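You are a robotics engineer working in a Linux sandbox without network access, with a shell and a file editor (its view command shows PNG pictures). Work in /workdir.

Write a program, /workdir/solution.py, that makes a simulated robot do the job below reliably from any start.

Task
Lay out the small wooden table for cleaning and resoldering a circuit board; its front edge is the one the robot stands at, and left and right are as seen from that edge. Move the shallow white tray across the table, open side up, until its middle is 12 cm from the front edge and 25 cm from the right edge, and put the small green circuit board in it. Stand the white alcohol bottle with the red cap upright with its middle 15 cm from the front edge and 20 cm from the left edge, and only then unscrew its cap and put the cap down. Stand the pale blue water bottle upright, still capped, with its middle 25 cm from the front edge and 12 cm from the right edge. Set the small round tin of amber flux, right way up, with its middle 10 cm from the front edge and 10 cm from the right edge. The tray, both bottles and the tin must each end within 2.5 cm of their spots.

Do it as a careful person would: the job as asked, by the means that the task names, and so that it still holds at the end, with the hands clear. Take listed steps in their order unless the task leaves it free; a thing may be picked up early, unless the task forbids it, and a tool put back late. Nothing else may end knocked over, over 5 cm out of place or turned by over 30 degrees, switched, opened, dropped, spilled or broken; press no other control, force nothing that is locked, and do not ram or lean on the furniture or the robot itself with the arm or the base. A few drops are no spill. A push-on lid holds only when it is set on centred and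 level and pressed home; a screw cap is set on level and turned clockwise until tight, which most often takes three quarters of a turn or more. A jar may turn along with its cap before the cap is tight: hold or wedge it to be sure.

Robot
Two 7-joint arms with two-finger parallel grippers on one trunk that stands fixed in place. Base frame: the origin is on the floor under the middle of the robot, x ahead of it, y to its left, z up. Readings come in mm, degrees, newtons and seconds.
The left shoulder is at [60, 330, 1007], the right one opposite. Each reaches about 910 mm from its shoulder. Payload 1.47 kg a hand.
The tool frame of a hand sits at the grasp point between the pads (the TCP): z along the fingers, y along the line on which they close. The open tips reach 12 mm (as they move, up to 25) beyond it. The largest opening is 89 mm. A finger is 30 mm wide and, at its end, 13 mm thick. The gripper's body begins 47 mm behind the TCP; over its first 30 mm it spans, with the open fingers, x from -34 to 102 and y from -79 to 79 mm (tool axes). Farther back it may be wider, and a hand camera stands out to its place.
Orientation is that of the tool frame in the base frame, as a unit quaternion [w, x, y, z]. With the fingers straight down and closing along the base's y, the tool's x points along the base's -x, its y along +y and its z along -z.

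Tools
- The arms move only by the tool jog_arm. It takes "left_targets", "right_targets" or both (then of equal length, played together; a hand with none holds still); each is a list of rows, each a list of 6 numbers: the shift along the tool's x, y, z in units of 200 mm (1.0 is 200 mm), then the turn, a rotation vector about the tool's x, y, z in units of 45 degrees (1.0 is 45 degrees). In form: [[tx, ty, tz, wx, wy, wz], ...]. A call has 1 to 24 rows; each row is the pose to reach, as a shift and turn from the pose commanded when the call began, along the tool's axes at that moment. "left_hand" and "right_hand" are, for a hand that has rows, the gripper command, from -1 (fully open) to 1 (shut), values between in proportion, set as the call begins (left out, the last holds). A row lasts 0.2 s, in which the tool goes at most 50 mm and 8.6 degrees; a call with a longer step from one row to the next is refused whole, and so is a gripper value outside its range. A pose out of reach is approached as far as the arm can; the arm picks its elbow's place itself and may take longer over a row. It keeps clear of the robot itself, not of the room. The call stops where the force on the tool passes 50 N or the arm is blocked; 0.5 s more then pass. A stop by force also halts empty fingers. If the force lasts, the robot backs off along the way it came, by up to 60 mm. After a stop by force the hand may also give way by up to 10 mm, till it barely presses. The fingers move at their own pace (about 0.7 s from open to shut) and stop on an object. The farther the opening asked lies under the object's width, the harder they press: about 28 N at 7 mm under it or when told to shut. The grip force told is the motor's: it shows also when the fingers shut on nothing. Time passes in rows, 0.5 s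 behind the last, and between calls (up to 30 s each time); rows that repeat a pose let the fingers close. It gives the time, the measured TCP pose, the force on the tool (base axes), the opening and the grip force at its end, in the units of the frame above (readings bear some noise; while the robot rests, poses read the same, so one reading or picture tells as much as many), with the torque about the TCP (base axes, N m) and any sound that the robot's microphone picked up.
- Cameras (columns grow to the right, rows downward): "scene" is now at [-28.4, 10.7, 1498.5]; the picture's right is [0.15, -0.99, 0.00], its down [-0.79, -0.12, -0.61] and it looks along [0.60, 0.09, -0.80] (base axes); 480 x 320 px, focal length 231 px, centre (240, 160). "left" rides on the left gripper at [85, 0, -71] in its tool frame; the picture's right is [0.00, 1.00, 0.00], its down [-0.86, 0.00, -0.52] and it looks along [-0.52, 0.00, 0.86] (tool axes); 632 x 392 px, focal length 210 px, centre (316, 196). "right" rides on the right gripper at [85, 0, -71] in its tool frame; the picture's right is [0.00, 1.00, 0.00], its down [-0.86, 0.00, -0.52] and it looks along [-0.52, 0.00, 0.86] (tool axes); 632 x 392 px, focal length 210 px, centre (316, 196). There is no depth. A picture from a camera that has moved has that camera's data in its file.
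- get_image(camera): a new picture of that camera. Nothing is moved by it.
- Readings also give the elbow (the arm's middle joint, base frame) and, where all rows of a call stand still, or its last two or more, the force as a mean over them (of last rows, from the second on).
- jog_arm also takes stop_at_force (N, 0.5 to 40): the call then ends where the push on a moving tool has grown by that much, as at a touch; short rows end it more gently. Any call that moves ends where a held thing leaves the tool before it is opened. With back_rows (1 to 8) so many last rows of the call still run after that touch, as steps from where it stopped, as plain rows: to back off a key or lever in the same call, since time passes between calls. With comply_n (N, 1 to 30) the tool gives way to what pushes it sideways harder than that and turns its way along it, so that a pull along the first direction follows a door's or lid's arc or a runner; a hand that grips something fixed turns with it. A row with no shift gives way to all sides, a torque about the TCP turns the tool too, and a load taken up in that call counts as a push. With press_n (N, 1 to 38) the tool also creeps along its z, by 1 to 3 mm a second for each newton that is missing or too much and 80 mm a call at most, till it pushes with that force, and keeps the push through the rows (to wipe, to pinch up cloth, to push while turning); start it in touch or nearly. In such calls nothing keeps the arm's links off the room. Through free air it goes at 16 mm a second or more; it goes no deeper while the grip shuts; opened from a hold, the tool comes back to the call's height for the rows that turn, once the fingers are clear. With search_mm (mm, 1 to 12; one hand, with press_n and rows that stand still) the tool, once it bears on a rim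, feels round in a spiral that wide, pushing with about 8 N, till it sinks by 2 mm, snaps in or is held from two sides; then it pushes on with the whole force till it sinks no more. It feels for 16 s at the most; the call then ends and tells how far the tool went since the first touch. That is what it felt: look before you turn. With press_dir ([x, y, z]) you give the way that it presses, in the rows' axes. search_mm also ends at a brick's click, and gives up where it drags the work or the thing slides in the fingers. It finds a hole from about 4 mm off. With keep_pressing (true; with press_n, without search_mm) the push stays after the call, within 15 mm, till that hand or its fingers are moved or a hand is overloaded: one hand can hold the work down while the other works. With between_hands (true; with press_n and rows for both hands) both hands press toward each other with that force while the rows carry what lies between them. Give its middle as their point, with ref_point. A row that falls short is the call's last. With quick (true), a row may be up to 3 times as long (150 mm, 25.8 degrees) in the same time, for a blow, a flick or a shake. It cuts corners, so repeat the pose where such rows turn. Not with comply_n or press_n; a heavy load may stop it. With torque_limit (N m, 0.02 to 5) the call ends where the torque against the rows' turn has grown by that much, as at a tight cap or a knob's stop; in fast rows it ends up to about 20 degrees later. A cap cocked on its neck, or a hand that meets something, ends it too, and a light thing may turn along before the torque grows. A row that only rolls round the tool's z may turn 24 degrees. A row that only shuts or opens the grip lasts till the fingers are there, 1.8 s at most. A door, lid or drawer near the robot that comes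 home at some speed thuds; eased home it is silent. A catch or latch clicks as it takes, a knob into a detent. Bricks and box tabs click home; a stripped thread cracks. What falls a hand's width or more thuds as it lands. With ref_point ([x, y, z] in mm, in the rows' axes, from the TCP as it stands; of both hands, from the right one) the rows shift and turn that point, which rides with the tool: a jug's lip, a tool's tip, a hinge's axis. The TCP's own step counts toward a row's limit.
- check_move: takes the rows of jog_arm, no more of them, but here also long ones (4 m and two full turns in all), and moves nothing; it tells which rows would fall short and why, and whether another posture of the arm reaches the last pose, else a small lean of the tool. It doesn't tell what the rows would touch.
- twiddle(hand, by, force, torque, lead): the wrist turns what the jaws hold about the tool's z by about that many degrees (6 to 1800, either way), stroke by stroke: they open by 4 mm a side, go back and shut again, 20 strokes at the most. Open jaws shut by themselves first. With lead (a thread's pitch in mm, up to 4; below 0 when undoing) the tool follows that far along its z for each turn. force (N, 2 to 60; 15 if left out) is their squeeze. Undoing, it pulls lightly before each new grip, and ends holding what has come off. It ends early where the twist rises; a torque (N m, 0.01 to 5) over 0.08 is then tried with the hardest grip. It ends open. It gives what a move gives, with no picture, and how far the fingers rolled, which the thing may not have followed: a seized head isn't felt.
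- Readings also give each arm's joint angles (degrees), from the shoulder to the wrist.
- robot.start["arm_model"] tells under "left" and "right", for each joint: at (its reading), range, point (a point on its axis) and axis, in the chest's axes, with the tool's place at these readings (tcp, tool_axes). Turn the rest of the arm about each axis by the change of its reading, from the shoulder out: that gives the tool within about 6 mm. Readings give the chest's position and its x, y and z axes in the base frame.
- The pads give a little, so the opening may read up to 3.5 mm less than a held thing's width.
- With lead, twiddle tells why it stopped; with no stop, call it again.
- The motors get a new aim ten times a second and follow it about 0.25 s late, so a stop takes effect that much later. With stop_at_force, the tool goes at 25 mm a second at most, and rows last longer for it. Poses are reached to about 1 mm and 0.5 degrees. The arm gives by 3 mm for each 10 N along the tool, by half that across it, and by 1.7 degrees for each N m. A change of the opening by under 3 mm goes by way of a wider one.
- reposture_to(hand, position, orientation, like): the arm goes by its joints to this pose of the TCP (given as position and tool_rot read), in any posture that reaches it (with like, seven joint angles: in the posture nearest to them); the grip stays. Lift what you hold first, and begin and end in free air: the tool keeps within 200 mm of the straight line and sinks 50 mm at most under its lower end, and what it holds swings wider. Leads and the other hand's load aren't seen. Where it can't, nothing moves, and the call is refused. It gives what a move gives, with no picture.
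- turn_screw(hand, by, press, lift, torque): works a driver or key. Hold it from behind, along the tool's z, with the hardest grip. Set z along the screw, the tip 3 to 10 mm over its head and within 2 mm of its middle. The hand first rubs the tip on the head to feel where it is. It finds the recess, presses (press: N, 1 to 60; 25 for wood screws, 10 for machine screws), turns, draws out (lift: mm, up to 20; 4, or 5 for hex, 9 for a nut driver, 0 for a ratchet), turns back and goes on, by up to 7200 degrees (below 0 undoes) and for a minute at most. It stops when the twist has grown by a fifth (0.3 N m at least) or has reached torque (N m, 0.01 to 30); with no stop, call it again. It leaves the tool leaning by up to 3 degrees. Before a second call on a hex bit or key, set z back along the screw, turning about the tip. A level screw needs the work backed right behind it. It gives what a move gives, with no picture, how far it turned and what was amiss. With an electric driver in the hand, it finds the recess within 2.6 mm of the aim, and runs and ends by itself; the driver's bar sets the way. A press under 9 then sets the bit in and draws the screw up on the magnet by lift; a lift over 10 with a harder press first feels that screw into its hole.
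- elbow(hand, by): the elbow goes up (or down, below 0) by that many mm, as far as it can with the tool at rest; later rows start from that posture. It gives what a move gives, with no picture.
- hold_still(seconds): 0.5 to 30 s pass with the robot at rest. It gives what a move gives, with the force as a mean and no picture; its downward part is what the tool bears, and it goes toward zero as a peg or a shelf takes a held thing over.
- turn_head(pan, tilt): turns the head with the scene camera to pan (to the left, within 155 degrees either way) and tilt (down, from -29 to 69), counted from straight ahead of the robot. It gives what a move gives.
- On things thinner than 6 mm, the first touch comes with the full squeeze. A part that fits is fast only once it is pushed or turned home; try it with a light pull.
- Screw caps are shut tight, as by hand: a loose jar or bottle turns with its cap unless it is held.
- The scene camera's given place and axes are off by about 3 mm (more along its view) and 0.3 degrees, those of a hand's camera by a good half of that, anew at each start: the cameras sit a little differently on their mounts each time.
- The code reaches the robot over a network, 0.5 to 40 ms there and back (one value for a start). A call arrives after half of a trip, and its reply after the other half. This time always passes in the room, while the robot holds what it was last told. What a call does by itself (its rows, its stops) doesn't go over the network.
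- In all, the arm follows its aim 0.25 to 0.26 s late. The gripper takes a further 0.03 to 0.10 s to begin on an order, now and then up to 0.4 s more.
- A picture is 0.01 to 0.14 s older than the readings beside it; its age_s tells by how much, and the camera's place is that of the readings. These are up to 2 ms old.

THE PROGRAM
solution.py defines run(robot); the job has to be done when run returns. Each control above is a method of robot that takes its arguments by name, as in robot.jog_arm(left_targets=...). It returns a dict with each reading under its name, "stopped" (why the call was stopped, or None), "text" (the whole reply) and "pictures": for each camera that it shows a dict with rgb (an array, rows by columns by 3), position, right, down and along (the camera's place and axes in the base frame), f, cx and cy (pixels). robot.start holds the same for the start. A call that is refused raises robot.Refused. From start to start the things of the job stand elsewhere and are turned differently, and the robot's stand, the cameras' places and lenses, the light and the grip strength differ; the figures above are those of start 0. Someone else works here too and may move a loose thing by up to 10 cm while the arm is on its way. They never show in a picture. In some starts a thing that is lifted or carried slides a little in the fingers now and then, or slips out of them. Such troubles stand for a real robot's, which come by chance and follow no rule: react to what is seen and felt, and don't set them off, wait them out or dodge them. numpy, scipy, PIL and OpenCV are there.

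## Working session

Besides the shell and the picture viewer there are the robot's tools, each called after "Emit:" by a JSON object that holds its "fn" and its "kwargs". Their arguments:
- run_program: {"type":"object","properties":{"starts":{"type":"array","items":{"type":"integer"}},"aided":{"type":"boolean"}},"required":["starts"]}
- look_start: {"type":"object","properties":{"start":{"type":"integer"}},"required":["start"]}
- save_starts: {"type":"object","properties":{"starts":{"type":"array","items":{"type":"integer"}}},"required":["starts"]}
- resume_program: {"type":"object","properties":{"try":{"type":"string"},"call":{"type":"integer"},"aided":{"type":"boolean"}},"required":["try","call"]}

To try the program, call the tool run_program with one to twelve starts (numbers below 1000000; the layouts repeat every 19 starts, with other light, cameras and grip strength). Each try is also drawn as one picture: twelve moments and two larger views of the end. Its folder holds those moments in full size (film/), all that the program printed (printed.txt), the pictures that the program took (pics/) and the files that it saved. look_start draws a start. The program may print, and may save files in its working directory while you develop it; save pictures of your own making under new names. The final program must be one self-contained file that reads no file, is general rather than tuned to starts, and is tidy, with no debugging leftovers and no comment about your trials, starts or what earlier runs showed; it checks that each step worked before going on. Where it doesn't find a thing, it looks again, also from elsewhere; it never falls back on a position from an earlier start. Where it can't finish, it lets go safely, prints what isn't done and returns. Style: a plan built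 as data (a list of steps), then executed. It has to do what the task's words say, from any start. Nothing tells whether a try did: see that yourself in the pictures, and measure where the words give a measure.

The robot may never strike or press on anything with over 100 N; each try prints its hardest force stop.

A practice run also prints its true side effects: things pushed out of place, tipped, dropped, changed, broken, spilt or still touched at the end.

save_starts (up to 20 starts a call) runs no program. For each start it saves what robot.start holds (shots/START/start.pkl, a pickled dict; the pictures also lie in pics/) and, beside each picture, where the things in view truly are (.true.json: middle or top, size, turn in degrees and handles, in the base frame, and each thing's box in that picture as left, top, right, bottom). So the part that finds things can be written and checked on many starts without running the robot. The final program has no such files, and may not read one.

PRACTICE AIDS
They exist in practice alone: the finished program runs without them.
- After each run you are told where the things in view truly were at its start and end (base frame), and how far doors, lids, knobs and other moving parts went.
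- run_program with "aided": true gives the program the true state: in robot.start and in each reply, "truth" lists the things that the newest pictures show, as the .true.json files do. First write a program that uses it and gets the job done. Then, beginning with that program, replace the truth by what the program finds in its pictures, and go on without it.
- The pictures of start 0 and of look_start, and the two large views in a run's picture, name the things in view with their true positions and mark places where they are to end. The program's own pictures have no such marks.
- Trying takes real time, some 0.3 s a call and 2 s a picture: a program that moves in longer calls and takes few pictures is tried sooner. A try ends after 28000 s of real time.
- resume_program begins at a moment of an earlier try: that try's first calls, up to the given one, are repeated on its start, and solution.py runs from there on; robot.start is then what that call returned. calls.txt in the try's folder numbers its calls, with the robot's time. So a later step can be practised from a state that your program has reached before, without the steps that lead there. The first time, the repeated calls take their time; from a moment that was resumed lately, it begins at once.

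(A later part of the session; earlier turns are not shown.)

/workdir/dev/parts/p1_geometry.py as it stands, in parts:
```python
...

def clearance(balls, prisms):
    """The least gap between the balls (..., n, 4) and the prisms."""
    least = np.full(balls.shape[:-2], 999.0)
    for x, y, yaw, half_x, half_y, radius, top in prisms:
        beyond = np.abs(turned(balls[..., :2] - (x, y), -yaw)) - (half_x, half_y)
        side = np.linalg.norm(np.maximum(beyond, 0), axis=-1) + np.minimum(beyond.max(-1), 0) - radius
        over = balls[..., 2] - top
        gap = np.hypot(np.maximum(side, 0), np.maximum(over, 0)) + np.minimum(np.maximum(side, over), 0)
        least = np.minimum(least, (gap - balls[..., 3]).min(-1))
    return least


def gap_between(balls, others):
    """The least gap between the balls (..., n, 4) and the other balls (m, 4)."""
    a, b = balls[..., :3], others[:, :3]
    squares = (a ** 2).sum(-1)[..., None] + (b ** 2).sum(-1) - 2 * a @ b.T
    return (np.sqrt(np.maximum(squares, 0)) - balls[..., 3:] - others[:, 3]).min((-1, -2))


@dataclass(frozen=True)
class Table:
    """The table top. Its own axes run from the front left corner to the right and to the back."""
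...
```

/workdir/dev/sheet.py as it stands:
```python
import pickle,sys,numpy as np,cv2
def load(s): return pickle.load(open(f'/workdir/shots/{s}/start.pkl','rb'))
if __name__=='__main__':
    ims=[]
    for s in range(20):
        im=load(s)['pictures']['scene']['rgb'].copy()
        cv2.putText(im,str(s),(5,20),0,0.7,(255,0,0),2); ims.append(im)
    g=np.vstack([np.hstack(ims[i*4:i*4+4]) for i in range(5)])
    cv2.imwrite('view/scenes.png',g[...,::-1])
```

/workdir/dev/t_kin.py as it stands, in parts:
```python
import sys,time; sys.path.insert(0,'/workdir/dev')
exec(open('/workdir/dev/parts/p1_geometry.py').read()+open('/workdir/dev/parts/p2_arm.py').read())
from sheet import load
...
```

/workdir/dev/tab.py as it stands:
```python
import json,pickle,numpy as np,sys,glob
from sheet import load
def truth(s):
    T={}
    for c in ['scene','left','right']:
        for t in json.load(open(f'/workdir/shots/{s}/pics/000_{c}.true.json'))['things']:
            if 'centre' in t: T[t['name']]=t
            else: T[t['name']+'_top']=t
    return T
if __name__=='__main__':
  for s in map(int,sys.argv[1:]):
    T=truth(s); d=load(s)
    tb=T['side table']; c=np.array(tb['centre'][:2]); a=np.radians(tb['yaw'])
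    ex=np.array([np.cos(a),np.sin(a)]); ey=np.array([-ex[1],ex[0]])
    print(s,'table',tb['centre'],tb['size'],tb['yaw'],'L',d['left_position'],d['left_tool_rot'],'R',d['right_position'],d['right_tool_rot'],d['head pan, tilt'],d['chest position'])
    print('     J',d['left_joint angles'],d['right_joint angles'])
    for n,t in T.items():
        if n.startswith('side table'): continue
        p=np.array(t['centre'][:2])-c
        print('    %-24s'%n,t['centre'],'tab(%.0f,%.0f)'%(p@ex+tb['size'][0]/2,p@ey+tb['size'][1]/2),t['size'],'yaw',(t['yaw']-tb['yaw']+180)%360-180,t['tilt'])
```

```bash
    extra = [l for l in r["text"].split("\n") if not l.startswith(("left_", "right_", "chest", "head ", "t:"))]
    if control == "reposture_to": opts = "dq=%.1f" % np.abs(self.joints(side) - k["like"]).max()
    print("  %6.1f %-9s %s %s J%s w%.1f g%.1f F%s %s %s r%.1f" % (r["t"], control[:9], side[0].upper(), _tab(self.pose(side)), np.round(self.joints(side)).astype(int).tolist(),
          self.opening(side), r[side + "_grasp_force"], r[side + "_force"], opts or "", " | ".join(extra)[:330], _time.time() - t0))
    return r
Body.call = _traced
def _wrap(cls, name):
    f = getattr(cls, name)
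    def g(self, *a, **k):
        if not _W: _W.append(self)
        def show(x):
            if isinstance(x, Approach): h = x.hold; return "%s turn%.0f w%.0f lean%.0f shift%.0f" % (h.side, h.turn, h.width, h.lean, h.shift)
            if isinstance(x, Place): return str(_tab(np.r_[x.xy, TOP + x.lift, x.yaw, 0])[:4])
            return str(x)
        print(name.upper(), *[show(x) for x in a], "cpu %.1f" % _time.process_time())
        return f(self, *a, **k)
    setattr(cls, name, g)
for _n in ("transfer", "unscrew", "survey", "set_aside"): _wrap(Worker, _n)
_run = run
def run(robot):
    _W.clear()
    try:
        _run(robot)
    finally:
        if globals().get("LOG"):
            _pickle.dump(dict(log=LOG, start={k: v for k, v in robot.start.items()}), open("looks.pkl", "wb"))
EOF
cat > ../build.py <<'EOF'
import sys,glob
def source(*hooks):
    s=''.join(open(f).read() for f in sorted(glob.glob('/workdir/dev/parts/p*.py')))
    return s+''.join(open(f'/workdir/dev/hook_{h}.py').read() for h in hooks)
if __name__=='__main__':
    open('/workdir/solution.py','w').write(source(*sys.argv[1:]))
EOF
cat > ../mock.py <<'EOF'
"""kinematic mock of the robot, to try the planner"""
import sys,time,io,contextlib; sys.path.insert(0,'/workdir/dev')
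import numpy as np
from build import source
from sheet import load
from tab import truth
G={}; exec(compile(source('oracle','trace'),'/workdir/view/built.py','exec'),G); open('/workdir/view/built.py','w').write(source('oracle','trace'))
from scipy.spatial.transform import Rotation as Rot
class Refused(Exception): pass
W={'parts tray':[75],'bare logic board':[60,42],'flux tin':[50],'alcohol bottle':[35,69,26],'distilled water bottle':[35],'lid':[35]}
class Mock:
    Refused=Refused
    def __init__(s,n,things=None,table=None,mover=None):
        st=load(n); T=truth(n); s.arms={h:G['Arm'](st,h) for h in G['SIDES']}
        s.q={h:np.array(st[h+'_joint angles'],float) for h in G['SIDES']}; s.w={h:88.9 for h in s.q}; s.g={h:0 for h in s.q}; s.held={h:None for h in s.q}; s.t=0
        s.table=table or T['side table']; s.th={k:dict(c=np.array(T[k]['centre'],float),yaw=T[k]['yaw']) for k in W if k!='lid'} if things is None else things
        s.mover=mover
        s.start={**st,**s.reply(),'truth':s.truth()}; s.start['arm_model']=st['arm_model']
    def truth(s): return [s.table]+[dict(name=k,centre=list(v['c']),yaw=v['yaw']) for k,v in s.th.items()]
    def reply(s,stopped=None):
        r={'stopped':stopped,'text':'','t':s.t}
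        for h in s.q:
            p,R=s.arms[h].forward(s.q[h])[:2]
            r.update({h+'_position':list(p),h+'_tool_rot':G['quaternion'](R),h+'_joint angles':list(s.q[h]),h+'_gripper_width':s.w[h],h+'_grasp_force':s.g[h],h+'_force':0})
        return r
    def get_image(s,camera): return {'truth':s.truth()}
    def setq(s,h,q):
        p0,R0=s.arms[h].forward(s.q[h])[:2]; p,R=s.arms[h].forward(q)[:2]; s.q[h]=q
        for k in s.held[h] or []:
            t=s.th[k]; D=R@R0.T; t['c']=p+D@(t['c']-p0); t['yaw']+=np.degrees(np.arctan2(D[1,0],D[0,0]))
    def jog_arm(s,**k):
        h='left' if 'left_targets' in k else 'right'; rows=np.array(k[h+'_targets']); p,R=s.arms[h].forward(s.q[h])[:2]
        d=np.diff(np.vstack([np.zeros(6),rows]),axis=0)
        assert len(rows)<=24 and np.linalg.norm(d[:,:3],axis=1).max()*200<=50
        if h+'_hand' in k:
            w=(1-k[h+'_hand'])/2*88.9
            if w>s.w[h]: s.held[h]=None; s.g[h]=0; s.w[h]=w
            else:
                s.w[h]=w
                tip=p+R[:,2]*15
                for n,t in s.th.items():
                    ws=[x for x in W[n] if w<x<w+12.5]
                    if ws and np.hypot(*(t['c']-tip)[:2])<40 and (tip[2]>800)==('bottle' in n):
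                        s.w[h]=ws[0]; s.g[h]=20; s.held[h]=[n]+(['bare logic board'] if n=='parts tray' and np.hypot(*(t['c']-s.th['bare logic board']['c'])[:2])<20 else [])
        last=np.zeros(6)
        for row in rows:
            for f in (0.5,1):
                x=last+(row-last)*f; X=R@Rot.from_rotvec(x[3:]*45,degrees=True).as_matrix(); P=p+R@x[:3]*200
                q=s.arms[h].solve(s.q[h],P,X,20)
                if q is None: print('   MOCK: out of envelope'); return s.reply()
                s.setq(h,q)
            s.t+=max(0.2,np.linalg.norm((row-last)[:3])*200/25 if 'stop_at_force' in k else 0); last=row
        s.t+=0.5
        if s.mover: s.mover(s,h)
        return s.reply()
    def reposture_to(s,hand,position,orientation,like):
        s.t+=1+np.abs(s.q[hand]-like).max()/60; s.q[hand]=np.array(like)
        if s.mover: s.mover(s,hand)
        return s.reply()
    def twiddle(s,hand,**k):
        p,R=s.arms[hand].forward(s.q[hand])[:2]; q=s.q[hand]
        for a in range(0,171,10):
            q2=s.arms[hand].solve(q,p+[0,0,9*a/170],R@Rot.from_euler('z',-a,degrees=True).as_matrix(),20)
            if q2 is None: break
            q=q2
        s.q[hand]=q; s.th['lid']=dict(c=s.th['alcohol bottle']['c']+[0,0,90],yaw=0); s.held[hand]=['lid']; s.w[hand]=35; s.g[hand]=25; s.t+=30
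        return s.reply()
def play(m,verbose=False):
    out=io.StringIO(); t=time.time()
    with contextlib.redirect_stdout(sys.stdout if verbose else out): G['run'](m)
    return out.getvalue(),time.time()-t
if __name__=='__main__':
    v='-v' in sys.argv
    for n in [int(a) for a in sys.argv[1:] if a!='-v'] or range(19):
        m=Mock(n); o,t=play(m,v)
        print('== start',n,'sim %.0f s, cpu %.0f s, repostures %d'%(m.t,t,o.count('reposture')))
        for l in o.split('\n'):
            if l and not l.startswith(('  ','SURVEY')) or 'MOCK' in l: print('   ',l)
EOF
cd /workdir; python3 dev/mock.py 0 -v 2>&1 | cut -c1-170 | tail -120
```

```text
SURVEY {'alcohol bottle', 'tray', 'board', 'tin', 'water bottle'} cpu 1.2
     3.4 reposture L [-215.   373.6  400.    29.9   35. ] J[-51, -43, -1, 131, 32, 78, -69] w88.9 g0.0 F0 dq=0.0  r0.0
     6.7 reposture R [296.4 174.1 379.6  77.4  35. ] J[32, -1, 0, 105, 0, 42, 0] w88.9 g0.0 F0 dq=0.0  r0.0
TRANSFER tray left turn0 w75 lean15 shift0 [390. 120.   0.   0.] cpu 2.4
     9.0 reposture R [ 471.  -285.5  400.    67.4   35. ] J[-43, -43, -1, 131, 32, 78, -69] w88.9 g0.0 F0 dq=0.0  r0.0
    11.3 reposture L [246.5 186.6 223.6   0.   15. ] J[29, 7, 2, 110, 5, 48, -17] w88.9 g0.0 F0 dq=0.0  r0.0
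    12.0 jog_arm   L [246.5 186.6 223.6   0.   15. ] J[29, 7, 2, 110, 5, 48, -17] w88.9 g0.0 F0 {'left_hand': -1.0}  r0.0
    13.3 jog_arm   L [246.7 186.6  83.9   0.   15. ] J[29, 18, 2, 120, 6, 27, -20] w88.9 g0.0 F0   r0.0
    14.2 jog_arm   L [256.8 186.6  47.1   0.   15. ] J[29, 24, 3, 118, 7, 23, -20] w88.9 g0.0 F0   r0.0
    15.6 jog_arm   L [262.5 186.7  25.9   0.   15. ] J[29, 28, 3, 117, 7, 21, -20] w88.9 g0.0 F0 {'stop_at_force': 3}  r0.0
    16.3 jog_arm   L [262.5 186.7  25.9   0.   15. ] J[29, 28, 3, 117, 7, 21, -20] w75.0 g20.0 F0 {'left_hand': -0.42}  r0.0
    17.4 jog_arm   L [262.5 186.7  49.9   0.   15. ] J[29, 25, 2, 117, 6, 24, -19] w75.0 g20.0 F0   r0.0
    19.5 jog_arm   L [390.5 119.9  49.9   0.   15. ] J[39, 44, 0, 85, 2, 37, -7] w75.0 g20.0 F0   r0.0
    21.1 jog_arm   L [390.4 119.9  20.9   0.   15. ] J[39, 47, 0, 85, 2, 34, -8] w75.0 g20.0 F0 {'stop_at_force': 3}  r0.0
    21.8 jog_arm   L [390.4 119.9  20.9   0.   15. ] J[39, 47, 0, 85, 2, 34, -8] w88.9 g0.0 F0 {'left_hand': -1.0}  r0.0
    23.7 jog_arm   L [374.6 119.9 223.5   0.   15. ] J[39, 30, 0, 78, 2, 57, -7] w88.9 g0.0 F0   r0.0
TRANSFER board right turn90 w60 lean15 shift0 [389.9 119.9   3.    0. ] cpu 4.3
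    26.2 reposture L [-215.   373.6  400.    29.9   35. ] J[-51, -43, -1, 131, 32, 78, -69] w88.9 g0.0 F0 dq=0.0  r0.0
    29.9 reposture R [236.8  81.8 229.5   3.   15. ] J[46, 3, -3, 111, -16, 66, 92] w88.9 g0.0 F0 dq=0.0  r0.0
    30.6 jog_arm   R [236.8  81.8 229.5   3.   15. ] J[46, 3, -3, 111, -16, 66, 92] w71.0 g0.0 F0 {'right_hand': -0.6}  r0.0
    32.1 jog_arm   R [236.8  82.   82.    3.   15. ] J[46, 14, -4, 122, -20, 44, 99] w71.0 g0.0 F0   r0.0
    33.0 jog_arm   R [246.7  82.7  45.3   3.   15. ] J[45, 19, -5, 123, -22, 38, 99] w71.0 g0.0 F0   r0.0
    34.7 jog_arm   R [254.4  83.1  16.3   3.   15. ] J[45, 23, -6, 123, -23, 34, 100] w71.0 g0.0 F0 {'stop_at_force': 3}  r0.0
    35.8 jog_arm   R [254.4  83.1  16.3   3.   15. ] J[45, 23, -6, 123, -23, 34, 100] w71.0 g0.0 F0 {'press_n': 4}  r0.0
    37.3 jog_arm   R [254.4  83.1  16.3   3.   15. ] J[45, 23, -6, 123, -23, 34, 100] w60.0 g20.0 F0 {'right_hand': -0.28, 'press_n': 4}  r0.0
    38.6 jog_arm   R [252.4  83.   54.    3.   15. ] J[45, 18, -5, 122, -21, 39, 98] w60.0 g20.0 F0   r0.0
    41.7 jog_arm   R [389.9 126.6  54.   90.   15. ] J[0, 27, 22, 115, -7, 26, -21] w60.0 g20.0 F0   r0.0
    43.6 jog_arm   R [389.8 126.5  19.   90.   15. ] J[2, 31, 20, 115, -9, 22, -20] w60.0 g20.0 F0 {'stop_at_force': 3}  r0.0
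    44.3 jog_arm   R [389.8 126.5  19.   90.   15. ] J[2, 31, 20, 115, -9, 22, -20] w71.0 g0.0 F0 {'right_hand': -0.6}  r0.0
    46.4 jog_arm   R [389.7 110.8 229.5  90.   15. ] J[-6, 9, 27, 108, 3, 51, -26] w71.0 g0.0 F0   r0.0
TRANSFER alcohol bottle left turn330 w35 lean0 shift0 [200. 150.   0.  45.] cpu 6.4
    48.3 reposture R [ 471.  -285.5  400.    67.4   35. ] J[-43, -43, -1, 131, 32, 78, -69] w71.0 g0.0 F0 dq=0.0  r0.0
    50.4 reposture L [ 40.  229.1 240.6  15.   -0. ] J[18, -18, 0, 130, 0, 68, -12] w88.9 g0.0 F0 dq=0.0  r0.0
    51.1 jog_arm   L [ 40.  229.1 240.6  15.   -0. ] J[18, -18, 0, 130, 0, 68, -12] w69.0 g20.0 F0 {'left_hand': -0.51}  r0.0
    51.8 jog_arm   L [ 40.  229.1 240.6  15.   -0. ] J[18, -18, 0, 130, 0, 68, -12] w69.0 g20.0 F0   r0.0
    52.7 jog_arm   L [ 39.9 229.  202.7  15.   -0. ] J[18, -16, 0, 135, 0, 62, -12] w69.0 g20.0 F0   r0.0
    54.1 jog_arm   L [ 39.9 229.1 180.6  15.   -0. ] J[18, -15, 0, 137, 0, 58, -12] w69.0 g20.0 F0 {'stop_at_force': 3}  r0.0
    54.8 jog_arm   L [ 39.9 229.1 180.6  15.   -0. ] J[18, -15, 0, 137, 0, 58, -12] w35.0 g20.0 F0 {'left_hand': 0.48}  r0.0
    55.7 jog_arm   L [ 40.  229.1 200.6  15.   -0. ] J[18, -16, 0, 135, 0, 61, -12] w35.0 g20.0 F0   r0.0
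    58.6 jog_arm   L [200.  150.  200.6  15.    0. ] J[26, 8, 9, 108, -1, 64, 5] w35.0 g20.0 F0   r0.0
    60.1 jog_arm   L [199.9 149.9 175.6  15.    0. ] J[26, 9, 9, 111, -2, 60, 5] w35.0 g20.0 F0 {'stop_at_force': 3}  r0.0
    60.8 jog_arm   L [199.9 149.9 175.6  15.    0. ] J[26, 9, 9, 111, -2, 60, 5] w67.0 g0.0 F0 {'left_hand': -0.51}  r0.0
    61.9 jog_arm   L [199.6 149.9 235.7  15.    0. ] J[26, 7, 9, 104, -1, 69, 5] w67.0 g0.0 F0   r0.0
UNSCREW alcohol bottle right turn75 w69 lean85 shift0 left turn285 w35 lean0 shift0 cpu 7.3
    64.2 reposture L [-215.   373.6  400.    29.9   35. ] J[-51, -43, -1, 131, 32, 78, -69] w67.0 g0.0 F0 dq=0.0  r0.0
    66.5 reposture R [262.3 186.6 486.1 117.8  24.9] J[-47, -24, 76, 99, -13, 40, -35] w71.0 g0.0 F0 dq=0.0  r0.0
    69.2 reposture R [231.   96.2 268.7 120.   85. ] J[-66, 79, 94, 151, -6, -11, -75] w71.0 g0.0 F0 dq=0.0  r0.0
    69.9 jog_arm   R [231.   96.2 268.7 120.   85. ] J[-66, 79, 94, 151, -6, -11, -75] w88.9 g0.0 F0 {'right_hand': -1.0}  r0.0
    71.6 jog_arm   R [231.   96.2  82.8 120.   85. ] J[-64, 101, 66, 145, -19, -9, -96] w88.9 g0.0 F0   r0.0
    72.3 jog_arm   R [223.4 109.1  81.5 120.   85. ] J[-61, 102, 67, 144, -19, -11, -96] w88.9 g0.0 F0   r0.0
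    74.6 jog_arm   R [201.  147.9  77.6 120.   85. ] J[-51, 104, 69, 138, -18, -15, -96] w88.9 g0.0 F0 {'stop_at_force': 3}  r0.0
    75.3 jog_arm   R [201.  147.9  77.6 120.   85. ] J[-51, 104, 69, 138, -18, -15, -96] w69.0 g20.0 F0 {'right_hand': -0.28}  r0.0
    77.7 reposture L [199.4 149.8 244.7 -30.    0. ] J[34, 6, 0, 103, 0, 71, -41] w67.0 g0.0 F0 dq=0.0  r0.0
    78.4 jog_arm   L [199.4 149.8 244.7 -30.    0. ] J[34, 6, 0, 103, 0, 71, -41] w55.0 g0.0 F0 {'left_hand': -0.24}  r0.0
    79.1 jog_arm   L [199.4 149.8 244.7 -30.    0. ] J[34, 6, 0, 103, 0, 71, -41] w55.0 g0.0 F0   r0.0
    80.0 jog_arm   L [199.8 149.9 206.7 -30.   -0. ] J[34, 8, 0, 108, 0, 65, -41] w55.0 g0.0 F0   r0.0
    81.4 jog_arm   L [199.9 149.9 184.6 -30.   -0. ] J[34, 9, 0, 110, 0, 61, -41] w55.0 g0.0 F0 {'stop_at_force': 3}  r0.0
   111.4 twiddle   L [199.9 149.9 193.7 140.   -0. ] J[45, 8, -11, 109, 2, 63, 128] w35.0 g25.0 F0 {'force': 30}  r0.0
   112.9 jog_arm   L [199.8 149.9 218.7 140.   -0. ] J[45, 7, -11, 106, 1, 66, 128] w35.0 g25.0 F0 {'stop_at_force': 6}  r0.0
   116.0 jog_arm   L [262.3 262.5  49.7  95.    0. ] J[32, 35, -8, 95, 6, 50, 71] w35.0 g25.0 F0   r0.0
   117.6 jog_arm   L [262.3 262.5  20.6  95.    0. ] J[31, 38, -8, 95, 7, 47, 71] w35.0 g25.0 F0 {'stop_at_force': 3}  r0.0
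   118.3 jog_arm   L [262.3 262.5  20.6  95.    0. ] J[31, 38, -8, 95, 7, 47, 71] w55.0 g0.0 F0 {'left_hand': -0.24}  r0.0
   120.6 jog_arm   L [262.1 262.4 231.1  95.    0. ] J[32, 26, -9, 79, 4, 75, 72] w55.0 g0.0 F0   r0.0
   124.0 reposture L [-215.   373.6  400.    29.9   35. ] J[-51, -43, -1, 131, 32, 78, -69] w55.0 g0.0 F0 dq=0.0  r0.0
   124.7 jog_arm   R [201.  147.9  77.6 120.   85. ] J[-51, 104, 69, 138, -18, -15, -96] w88.9 g0.0 F0 {'right_hand': -1.0}  r0.0
   127.0 jog_arm   R [230.4  96.  268.6 120.   85. ] J[-66, 79, 94, 151, -6, -11, -75] w88.9 g0.0 F0   r0.0
SURVEY {'alcohol bottle'} cpu 8.9
   129.5 reposture R [-22.2 156.8 780.9  58.7  95.3] J[-21, -13, 73, 80, -9, 10, -63] w88.9 g0.0 F0 dq=0.0  r0.0
   131.7 reposture R [296.4 174.1 379.6  77.4  35. ] J[32, -1, 0, 105, 0, 42, 0] w88.9 g0.0 F0 dq=0.0  r0.0
TRANSFER water bottle right turn15 w35 lean45 shift0 [520. 250.   0.  45.] cpu 10.5
   133.3 reposture R [466.1 293.3 231.1  60.   45. ] J[28, 34, -7, 87, -9, 15, 16] w88.9 g0.0 F0 dq=0.0  r0.0
   134.0 jog_arm   R [466.1 293.3 231.1  60.   45. ] J[28, 34, -7, 87, -9, 15, 16] w67.0 g0.0 F0 {'right_hand': -0.51}  r0.0
   134.7 jog_arm   R [466.1 293.3 225.7  60.   45. ] J[28, 34, -7, 88, -9, 14, 16] w67.0 g0.0 F0   r0.0
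   135.6 jog_arm   R [479.6 316.4 198.8  60.   45. ] J[26, 41, -6, 80, -8, 14, 15] w67.0 g0.0 F0   r0.0
   137.0 jog_arm   R [487.3 330.  183.3  60.   45. ] J[26, 46, -6, 75, -8, 15, 15] w67.0 g0.0 F0 {'stop_at_force': 3}  r0.0
   137.7 jog_arm   R [487.3 330.  183.3  60.   45. ] J[26, 46, -6, 75, -8, 15, 15] w35.0 g20.0 F0 {'right_hand': 0.48}  r0.0
   138.8 jog_arm   R [487.4 330.  203.3  60.   45. ] J[25, 45, -5, 74, -7, 17, 14] w35.0 g20.0 F0   r0.0
   140.5 jog_arm   R [516.1 243.5 203.3  60.   45. ] J[17, 31, -1, 97, -6, 8, 8] w35.0 g20.0 F0   r0.0
   142.0 jog_arm   R [516.1 243.4 178.3  60.   45. ] J[17, 33, -1, 97, -7, 4, 8] w35.0 g20.0 F0 {'stop_at_force': 3}  r0.0
   142.7 jog_arm   R [516.1 243.4 178.3  60.   45. ] J[17, 33, -1, 97, -7, 4, 8] w67.0 g0.0 F0 {'right_hand': -0.51}  r0.0
   144.0 jog_arm   R [494.9 206.7 231.1  60.   45. ] J[18, 21, -1, 107, -7, 7, 8] w67.0 g0.0 F0   r0.0
TRANSFER tin right turn0 w50 lean45 shift0 [540. 100.   0.  45.] cpu 14.1
   146.4 reposture R [145.5  30.6 230.2  45.   45. ] J[23, -24, 36, 144, -42, 37, 89] w67.0 g0.0 F0 dq=0.0  r0.0
   147.1 jog_arm   R [145.5  30.6 230.2  45.   45. ] J[23, -24, 36, 144, -42, 37, 89] w72.0 g0.0 F0 {'right_hand': -0.62}  r0.0
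   148.6 jog_arm   R [145.5  30.6  71.   45.   45. ] J[9, 6, 51, 145, -87, 42, 134] w72.0 g0.0 F0   r0.0
   149.5 jog_arm   R [164.6  49.5  43.9  45.   45. ] J[9, 16, 48, 141, -97, 46, 138] w72.0 g0.0 F0   r0.0
   150.8 jog_arm   R [175.6  60.5  28.5  45.   45. ] J[9, 21, 46, 139, -101, 48, 139] w72.0 g0.0 F0 {'stop_at_force': 3}  r0.0
   151.5 jog_arm   R [175.6  60.5  28.5  45.   45. ] J[9, 21, 46, 139, -101, 48, 139] w50.0 g20.0 F0 {'right_hand': 0.15}  r0.0
   152.6 jog_arm   R [175.5  60.6  54.6  45.   45. ] J[7, 15, 47, 140, -96, 44, 135] w50.0 g20.0 F0   r0.0
   156.5 jog_arm   R [535.5  95.5  54.6  45.   45. ] J[-14, 33, 21, 110, -123, 13, 118] w50.0 g20.0 F0   r0.0
   158.3 jog_arm   R [535.5  95.5  23.7  45.   45. ] J[-16, 37, 23, 109, -129, 16, 123] w50.0 g20.0 F0 {'stop_at_force': 3}  r0.0
   159.0 jog_arm   R [535.5  95.5  23.7  45.   45. ] J[-16, 37, 23, 109, -129, 16, 123] w72.0 g0.0 F0 {'right_hand': -0.62}  r0.0
   161.3 jog_arm   R [505.5  65.5 230.1  45.   45. ] J[-18, 2, 24, 129, -50, 6, 53] w72.0 g0.0 F0   r0.0
SURVEY {'alcohol bottle', 'tray', 'board', 'tin', 'water bottle'} cpu 15.3
   163.2 reposture R [296.4 174.1 379.6  77.4  35. ] J[32, -1, 0, 105, 0, 42, 0] w72.0 g0.0 F0 dq=0.0  r0.0
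   165.4 reposture R [ 471.  -285.5  400.    67.4   35. ] J[-43, -43, -1, 131, 32, 78, -69] w72.0 g0.0 F0 dq=0.0  r0.0
the table is laid out
== start 0 sim 165 s, cpu 15 s, repostures 0
```

```bash
cd /workdir; (python3 dev/mock.py 0 1 2 3 4 5 6 7 8 9 > view/m1.txt 2>&1 & python3 dev/mock.py 10 11 12 13 14 15 16 17 18 > view/m2.txt 2>&1; wait); cat view/m1.txt view/m2.txt | cut -c1-130
```

```text
Still running in the background as job /tmp/bash_jobs.1000/29d429ece41c (pid 2044).
```

```bash
cd /workdir; cat view/m1.txt view/m2.txt | cut -c1-130; ps aux | grep mock | head; nproc; uptime
```

```text
== start 0 sim 165 s, cpu 15 s, repostures 19
    TRANSFER tray left turn0 w75 lean15 shift0 [390. 120.   0.   0.] cpu 2.6
    TRANSFER board right turn90 w60 lean15 shift0 [389.9 119.9   3.    0. ] cpu 4.5
    TRANSFER alcohol bottle left turn330 w35 lean0 shift0 [200. 150.   0.  45.] cpu 7.0
    UNSCREW alcohol bottle right turn75 w69 lean85 shift0 left turn285 w35 lean0 shift0 cpu 7.9
    TRANSFER water bottle right turn15 w35 lean45 shift0 [520. 250.   0.  45.] cpu 11.4
    TRANSFER tin right turn0 w50 lean45 shift0 [540. 100.   0.  45.] cpu 14.8
    the table is laid out
== start 1 sim 166 s, cpu 35 s, repostures 19
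    TRANSFER tray left turn0 w75 lean15 shift0 [390. 120.   0.   0.] cpu 37.5
    TRANSFER board right turn270 w60 lean15 shift0 [ 389.8  119.9    3.  -180. ] cpu 39.9
    TRANSFER alcohol bottle left turn330 w35 lean0 shift0 [200. 150.   0.  45.] cpu 42.2
    UNSCREW alcohol bottle right turn60 w69 lean85 shift0 left turn285 w35 lean0 shift0 cpu 43.2
    TRANSFER water bottle right turn15 w35 lean45 shift0 [520. 250.   0.  45.] cpu 45.3
    TRANSFER tin right turn0 w50 lean15 shift0 [540. 100.   0.  45.] cpu 48.7
    the table is laid out
== start 2 sim 164 s, cpu 24 s, repostures 17
    TRANSFER tray right turn0 w75 lean0 shift0 [390. 120.   0.   0.] cpu 51.5
    TRANSFER board right turn90 w60 lean15 shift0 [390.  119.9   3.   -0. ] cpu 53.1
    TRANSFER alcohol bottle left turn330 w35 lean0 shift0 [200. 150.   0.  45.] cpu 55.3
    UNSCREW alcohol bottle right turn75 w69 lean85 shift0 left turn285 w35 lean0 shift0 cpu 56.2
    TRANSFER water bottle right turn30 w35 lean45 shift0 [520. 250.   0.  45.] cpu 60.6
    TRANSFER tin right turn45 w50 lean30 shift0 [540. 100.   0.  15.] cpu 72.6
    the table is laid out
== start 3 sim 155 s, cpu 31 s, repostures 15
    TRANSFER tray right turn0 w75 lean0 shift0 [390. 120.   0.   0.] cpu 75.3
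    TRANSFER board right turn270 w60 lean15 shift0 [ 390.   119.9    3.  -180. ] cpu 77.2
    TRANSFER alcohol bottle left turn330 w35 lean0 shift0 [200. 150.   0.  45.] cpu 79.4
    UNSCREW alcohol bottle right turn30 w69 lean85 shift0 left turn285 w35 lean0 shift0 cpu 80.4
    TRANSFER water bottle right turn15 w35 lean45 shift0 [520. 250.   0.  45.] cpu 81.8
    TRANSFER tin right turn45 w50 lean30 shift0 [540. 100.   0.  15.] cpu 103.3
    the table is laid out
== start 4 sim 168 s, cpu 20 s, repostures 19
    TRANSFER tray left turn0 w75 lean15 shift0 [390. 120.   0.   0.] cpu 106.3
    TRANSFER board right turn270 w60 lean15 shift0 [ 389.7  119.9    3.  -180. ] cpu 108.1
    TRANSFER alcohol bottle left turn330 w35 lean0 shift0 [200. 150.   0.  45.] cpu 110.2
    UNSCREW alcohol bottle right turn60 w69 lean85 shift0 left turn285 w35 lean0 shift0 cpu 111.3
    TRANSFER water bottle right turn15 w35 lean60 shift0 [520. 250.   0.  45.] cpu 113.7
    TRANSFER tin right turn30 w50 lean30 shift0 [540. 100.   0.  45.] cpu 123.7
    the table is laid out
== start 5 sim 164 s, cpu 28 s, repostures 17
    TRANSFER tray right turn0 w75 lean0 shift0 [390. 120.   0.   0.] cpu 125.8
    TRANSFER board right turn270 w60 lean15 shift0 [389.9 119.9   3.  180. ] cpu 127.2
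    TRANSFER alcohol bottle left turn345 w35 lean0 shift0 [200. 150.   0.  45.] cpu 129.1
    UNSCREW alcohol bottle right turn75 w69 lean85 shift0 left turn285 w35 lean0 shift0 cpu 130.2
    TRANSFER water bottle right turn30 w35 lean45 shift0 [520. 250.   0.  45.] cpu 134.2
    TRANSFER tin right turn60 w50 lean15 shift0 [540. 100.   0.  45.] cpu 151.1
    the table is laid out
== start 6 sim 157 s, cpu 49 s, repostures 17
    TRANSFER tray right turn0 w75 lean0 shift0 [390. 120.   0.   0.] cpu 153.3
    TRANSFER board right turn90 w60 lean15 shift0 [389.9 119.9   3.   -0. ] cpu 155.6
    TRANSFER alcohol bottle left turn330 w35 lean0 shift0 [200. 150.   0.  45.] cpu 158.1
    UNSCREW alcohol bottle right turn75 w69 lean85 shift0 left turn285 w35 lean0 shift0 cpu 158.9
    TRANSFER water bottle right turn15 w35 lean45 shift0 [520. 250.   0.  45.] cpu 162.3
    TRANSFER tin right turn0 w50 lean30 shift0 [540. 100.   0.  45.] cpu 199.8
    the table is laid out
== start 7 sim 176 s, cpu 41 s, repostures 20
    TRANSFER tray right turn0 w75 lean0 shift30 [390. 120.   0.   0.] cpu 201.9
    SET_ASIDE alcohol bottle [446. -92.] [ 629.2 -148.6] cpu 203.4
    TRANSFER alcohol bottle left turn330 w35 lean0 shift0 [220. 200.   0.  45.] cpu 204.2
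    TRANSFER board right turn90 w60 lean15 shift0 [389.8 119.9   3.   -0. ] cpu 205.2
    TRANSFER alcohol bottle left turn330 w35 lean0 shift0 [200. 150.   0.  45.] cpu 206.6
    UNSCREW alcohol bottle right turn60 w69 lean85 shift0 left turn285 w35 lean0 shift0 cpu 207.4
    TRANSFER water bottle right turn15 w35 lean45 shift0 [520. 250.   0.  45.] cpu 209.5
    TRANSFER tin right turn45 w50 lean30 shift0 [540. 100.   0.  15.] cpu 239.5
    the table is laid out
== start 8 sim 159 s, cpu 29 s, repostures 18
    TRANSFER tray right turn0 w75 lean0 shift0 [390. 120.   0.   0.] cpu 242.1
    TRANSFER board right turn90 w60 lean15 shift0 [389.9 119.9   3.   -0. ] cpu 243.8
    TRANSFER alcohol bottle left turn330 w35 lean0 shift0 [200. 150.   0.  45.] cpu 245.9
    UNSCREW alcohol bottle right turn75 w69 lean85 shift0 left turn285 w35 lean0 shift0 cpu 246.4
    TRANSFER water bottle right turn15 w35 lean60 shift0 [520. 250.   0.  45.] cpu 249.2
    TRANSFER tin right turn345 w50 lean30 shift0 [540. 100.   0.  75.] cpu 268.5
    the table is laid out
== start 9 sim 171 s, cpu 11 s, repostures 20
    TRANSFER tray left turn0 w75 lean15 shift0 [390. 120.   0.   0.] cpu 270.4
    TRANSFER board right turn180 w42 lean15 shift0 [389.8 120.    3.  -90. ] cpu 272.2
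    TRANSFER alcohol bottle left turn0 w35 lean0 shift0 [200. 150.   0.  15.] cpu 274.0
    UNSCREW alcohol bottle right turn60 w69 lean85 shift0 left turn285 w35 lean0 shift0 cpu 274.7
    TRANSFER water bottle left turn330 w35 lean45 shift0 [520. 250.   0.  45.] cpu 275.9
    TRANSFER tin right turn0 w50 lean30 shift0 [540. 100.   0.  75.] cpu 279.5
    the table is laid out
agent     2071  0.0  0.0   4320  2640 ?        S    09:50   0:00 grep mock
2
 09:50:14 up  1:16,  0 users,  load average: 1.00, 1.10, 0.70
```

```bash
cd /workdir; kill -- -$(cat /tmp/bash_jobs.1000/29d429ece41c/pid); python3 - <<'EOF'
p='/workdir/dev/parts/p1_geometry.py'
s=open(p).read()
a=s.index('def clearance('); b=s.index('def gap_between')
s=s[:a]+'''def clearance(balls, prisms):
    """The least gap between the balls (..., n, 4) and the prisms."""
    x, y, z, size = np.ascontiguousarray(np.moveaxis(balls, -1, 0), np.float32)
    least = np.full_like(x, 999)
    for at_x, at_y, yaw, half_x, half_y, radius, top in np.array(prisms, np.float32):
        a, b, over = x - at_x, y - at_y, z - top
        if half_x or half_y:
            c, s = np.cos(np.radians(yaw)), np.sin(np.radians(yaw))
            side = corner_gap(np.abs(c * a + s * b) - half_x, np.abs(c * b - s * a) - half_y)
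        else:
            side = np.sqrt(a * a + b * b)
        np.minimum(least, corner_gap(side - radius, over), out=least)
    return (least - size).min(-1)


def corner_gap(a, b):
    """The signed distance from a right-angled corner, given those from its two faces."""
    return np.sqrt(np.maximum(a, 0) ** 2 + np.maximum(b, 0) ** 2) + np.minimum(np.maximum(a, b), 0)


'''+s[b:]
open(p,'w').write(s)
EOF
export OMP_NUM_THREADS=1 OPENBLAS_NUM_THREADS=1
timeout 200 python3 -m cProfile -s cumtime dev/mock.py 6 2>&1 | head -50 | cut -c1-150; for n in 10 11 12 13 14 16 17 18; do timeout 60 python3 dev/mock.py $n | cut -c1-130; done
```

```text
== start 6 sim 157 s, cpu 16 s, repostures 17
    TRANSFER tray right turn0 w75 lean0 shift0 [390. 120.   0.   0.] cpu 1.9
    TRANSFER board right turn90 w60 lean15 shift0 [389.9 119.9   3.   -0. ] cpu 2.6
    TRANSFER alcohol bottle left turn330 w35 lean0 shift0 [200. 150.   0.  45.] cpu 4.3
    UNSCREW alcohol bottle right turn75 w69 lean85 shift0 left turn285 w35 lean0 shift0 cpu 5.0
    TRANSFER water bottle right turn15 w35 lean45 shift0 [520. 250.   0.  45.] cpu 7.9
    TRANSFER tin right turn0 w50 lean30 shift0 [540. 100.   0.  45.] cpu 16.1
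    the table is laid out
         2280609 function calls (2265091 primitive calls) in 17.145 seconds

   Ordered by: cumulative time

   ncalls  tottime  percall  cumtime  percall filename:lineno(function)
    391/1    0.021    0.000   17.171   17.171 {built-in method builtins.exec}
        1    0.001    0.001   17.171   17.171 mock.py:1(<module>)
        1    0.000    0.000   15.833   15.833 mock.py:68(play)
        1    0.000    0.000   15.833   15.833 built.py:1194(run)
        1    0.000    0.000   15.833   15.833 built.py:1099(run)
   246/39    0.001    0.000   15.697    0.402 {built-in method builtins.all}
        7    0.000    0.000   15.697    2.242 built.py:1107(<genexpr>)
        6    0.000    0.000   15.697    2.616 built.py:1084(carry_out)
        5    0.001    0.000   12.660    2.532 built.py:989(bring)
        4    0.000    0.000   11.942    2.985 built.py:1028(attempt)
        5    0.078    0.016   10.550    2.110 built.py:557(transfer)
       50    0.061    0.001    6.359    0.127 built.py:477(carry)
        9    0.000    0.000    4.731    0.526 built.py:1183(g)
      937    1.828    0.002    4.615    0.005 built.py:86(clearance)
       56    0.007    0.000    3.277    0.059 __init__.py:1(<module>)
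      237    0.040    0.000    3.214    0.014 built.py:433(room)
      125    0.003    0.000    2.727    0.022 built.py:442(jog)
     4893    0.321    0.000    2.652    0.001 built.py:374(pose)
     4248    0.663    0.000    2.479    0.001 built.py:243(balls)
     1646    0.394    0.000    2.394    0.001 built.py:201(solve)
       13    0.036    0.003    2.351    0.181 built.py:524(awkwardness)
       22    0.002    0.000    2.345    0.107 built.py:807(travel)
        1    0.000    0.000    2.312    2.312 built.py:1064(attempt)
        1    0.000    0.000    2.312    2.312 built.py:999(uncap)
       15    0.024    0.002    2.256    0.150 built.py:632(route)
     7135    2.237    0.000    2.237    0.000 built.py:101(corner_gap)
     9564    1.971    0.000    2.198    0.000 built.py:190(forward)
        5    0.006    0.001    2.019    0.404 built.py:891(transfer)
        1    0.000    0.000    1.888    1.888 built.py:927(unscrew)
        7    0.001    0.000    1.884    0.269 built.py:833(come_near)
     5549    0.320    0.000    1.760    0.000 built.py:47(tool_axes)
     4470    1.447    0.000    1.678    0.000 built.py:165(placed)
      125    0.020    0.000    1.649    0.013 built.py:226(follow)
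       60    0.001    0.000    1.489    0.025 built.py:471(reach)
     8011    0.457    0.000    1.392    0.000 numeric.py:1556(cross)
    473/5    0.007    0.000    1.265    0.253 <frozen importlib._bootstrap>:1349(_find_and_load)
    472/5    0.005    0.000    1.265    0.253 <frozen importlib._bootstrap>:1304(_find_and_load_unlocked)
== start 10 sim 167 s, cpu 8 s, repostures 19
    TRANSFER tray left turn0 w75 lean15 shift0 [390. 120.   0.   0.] cpu 0.8
    TRANSFER board right turn90 w60 lean15 shift0 [389.8 119.9   3.   -0. ] cpu 1.1
    TRANSFER alcohol bottle left turn345 w35 lean0 shift0 [200. 150.   0.  45.] cpu 1.7
    UNSCREW alcohol bottle right turn75 w69 lean85 shift0 left turn285 w35 lean0 shift0 cpu 1.9
    TRANSFER water bottle right turn30 w35 lean45 shift0 [520. 250.   0.  45.] cpu 3.7
    TRANSFER tin right turn60 w50 lean15 shift0 [540. 100.   0.  45.] cpu 8.0
    the table is laid out
== start 11 sim 158 s, cpu 9 s, repostures 17
    TRANSFER tray right turn0 w75 lean0 shift0 [390. 120.   0.   0.] cpu 0.9
    TRANSFER board right turn270 w60 lean15 shift0 [389.9 119.9   3.  180. ] cpu 1.2
    TRANSFER alcohol bottle left turn330 w35 lean0 shift0 [200. 150.   0.  45.] cpu 1.8
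    UNSCREW alcohol bottle right turn75 w69 lean85 shift0 left turn285 w35 lean0 shift0 cpu 2.2
    TRANSFER water bottle right turn15 w35 lean60 shift0 [520. 250.   0.  45.] cpu 4.3
    TRANSFER tin right turn15 w50 lean30 shift0 [540. 100.   0.  45.] cpu 9.0
    the table is laid out
== start 12 sim 168 s, cpu 13 s, repostures 18
    TRANSFER tray right turn180 w75 lean15 shift-30 [390. 120.   0.   0.] cpu 0.9
    TRANSFER board right turn270 w60 lean15 shift0 [389.8 119.9   3.  180. ] cpu 1.4
    TRANSFER alcohol bottle left turn330 w35 lean0 shift0 [200. 150.   0.  45.] cpu 2.0
    UNSCREW alcohol bottle right turn75 w69 lean85 shift0 left turn285 w35 lean0 shift0 cpu 2.4
    TRANSFER water bottle right turn30 w35 lean45 shift0 [520. 250.   0.  45.] cpu 4.2
    TRANSFER tin right turn15 w50 lean30 shift0 [540. 100.   0.  45.] cpu 13.3
    the table is laid out
== start 13 sim 166 s, cpu 11 s, repostures 19
    TRANSFER tray left turn0 w75 lean15 shift-15 [390. 120.   0.   0.] cpu 1.5
    TRANSFER board right turn90 w60 lean15 shift0 [389.8 119.9   3.    0. ] cpu 2.0
    TRANSFER alcohol bottle left turn345 w35 lean0 shift0 [200. 150.   0.  45.] cpu 2.7
    UNSCREW alcohol bottle right turn75 w69 lean85 shift0 left turn285 w35 lean0 shift0 cpu 3.0
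    TRANSFER water bottle right turn15 w35 lean30 shift0 [520. 250.   0.  45.] cpu 4.6
    TRANSFER tin right turn45 w50 lean30 shift0 [540. 100.   0.  15.] cpu 11.6
    the table is laid out
== start 14 sim 203 s, cpu 52 s, repostures 23
    TRANSFER tray left turn0 w75 lean15 shift0 [390. 120.   0.   0.] cpu 1.2
    TRANSFER board right turn90 w60 lean15 shift0 [389.8 119.9   3.    0. ] cpu 1.8
    TRANSFER alcohol bottle left turn345 w35 lean0 shift0 [200. 150.   0.  45.] cpu 2.8
    UNSCREW alcohol bottle right turn75 w69 lean85 shift0 left turn285 w35 lean0 shift0 cpu 3.3
    TRANSFER water bottle right turn15 w35 lean45 shift0 [520. 250.   0.  45.] cpu 6.2
    SET_ASIDE alcohol bottle [308.  91.] [ 686.3 -232.8] cpu 31.1
    TRANSFER alcohol bottle right turn45 w26 lean0 shift0 [200. 140.   0.  45.] cpu 31.9
    SET_ASIDE water bottle [308.  91.] [ 686.3 -232.8] cpu 49.0
    TRANSFER water bottle right turn15 w35 lean45 shift0 [520. 280.   0.  45.] cpu 49.2
    TRANSFER tin right turn75 w50 lean15 shift0 [540. 100.   0. -15.] cpu 51.7
    TRANSFER water bottle right turn15 w35 lean45 shift0 [520. 250.   0.  45.] cpu 52.2
    the table is laid out
== start 16 sim 168 s, cpu 7 s, repostures 19
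    TRANSFER tray left turn0 w75 lean15 shift0 [390. 120.   0.   0.] cpu 1.0
    TRANSFER board right turn270 w60 lean-15 shift0 [389.8 120.    3.   -0. ] cpu 1.4
    TRANSFER alcohol bottle left turn330 w35 lean0 shift0 [200. 150.   0.  45.] cpu 2.0
    UNSCREW alcohol bottle right turn75 w69 lean85 shift0 left turn285 w35 lean0 shift0 cpu 2.3
    TRANSFER water bottle right turn15 w35 lean30 shift0 [520. 250.   0.  45.] cpu 3.8
    TRANSFER tin right turn0 w50 lean30 shift0 [540. 100.   0.  45.] cpu 7.0
    the table is laid out
== start 17 sim 158 s, cpu 4 s, repostures 17
    TRANSFER tray right turn0 w75 lean0 shift0 [390. 120.   0.   0.] cpu 0.8
    TRANSFER board right turn90 w60 lean15 shift0 [389.9 119.9   3.   -0. ] cpu 1.0
    TRANSFER alcohol bottle left turn330 w35 lean0 shift0 [200. 150.   0.  45.] cpu 1.6
    UNSCREW alcohol bottle right turn60 w69 lean85 shift0 left turn285 w35 lean0 shift0 cpu 1.9
    TRANSFER water bottle right turn15 w35 lean60 shift0 [520. 250.   0.  45.] cpu 2.7
    TRANSFER tin right turn15 w50 lean30 shift0 [540. 100.   0.  45.] cpu 4.1
    the table is laid out
== start 18 sim 157 s, cpu 7 s, repostures 16
    TRANSFER tray left turn0 w75 lean15 shift0 [390. 120.   0.   0.] cpu 1.4
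    TRANSFER board left turn0 w42 lean-15 shift0 [389.9 120.    3.  -90. ] cpu 2.0
    TRANSFER alcohol bottle left turn330 w35 lean0 shift0 [200. 150.   0.  45.] cpu 2.9
    UNSCREW alcohol bottle right turn30 w69 lean85 shift0 left turn285 w35 lean0 shift0 cpu 3.3
    TRANSFER water bottle right turn15 w35 lean60 shift0 [520. 250.   0.  45.] cpu 4.0
    TRANSFER tin right turn0 w50 lean15 shift0 [540. 100.   0.  45.] cpu 6.7
    the table is laid out
```

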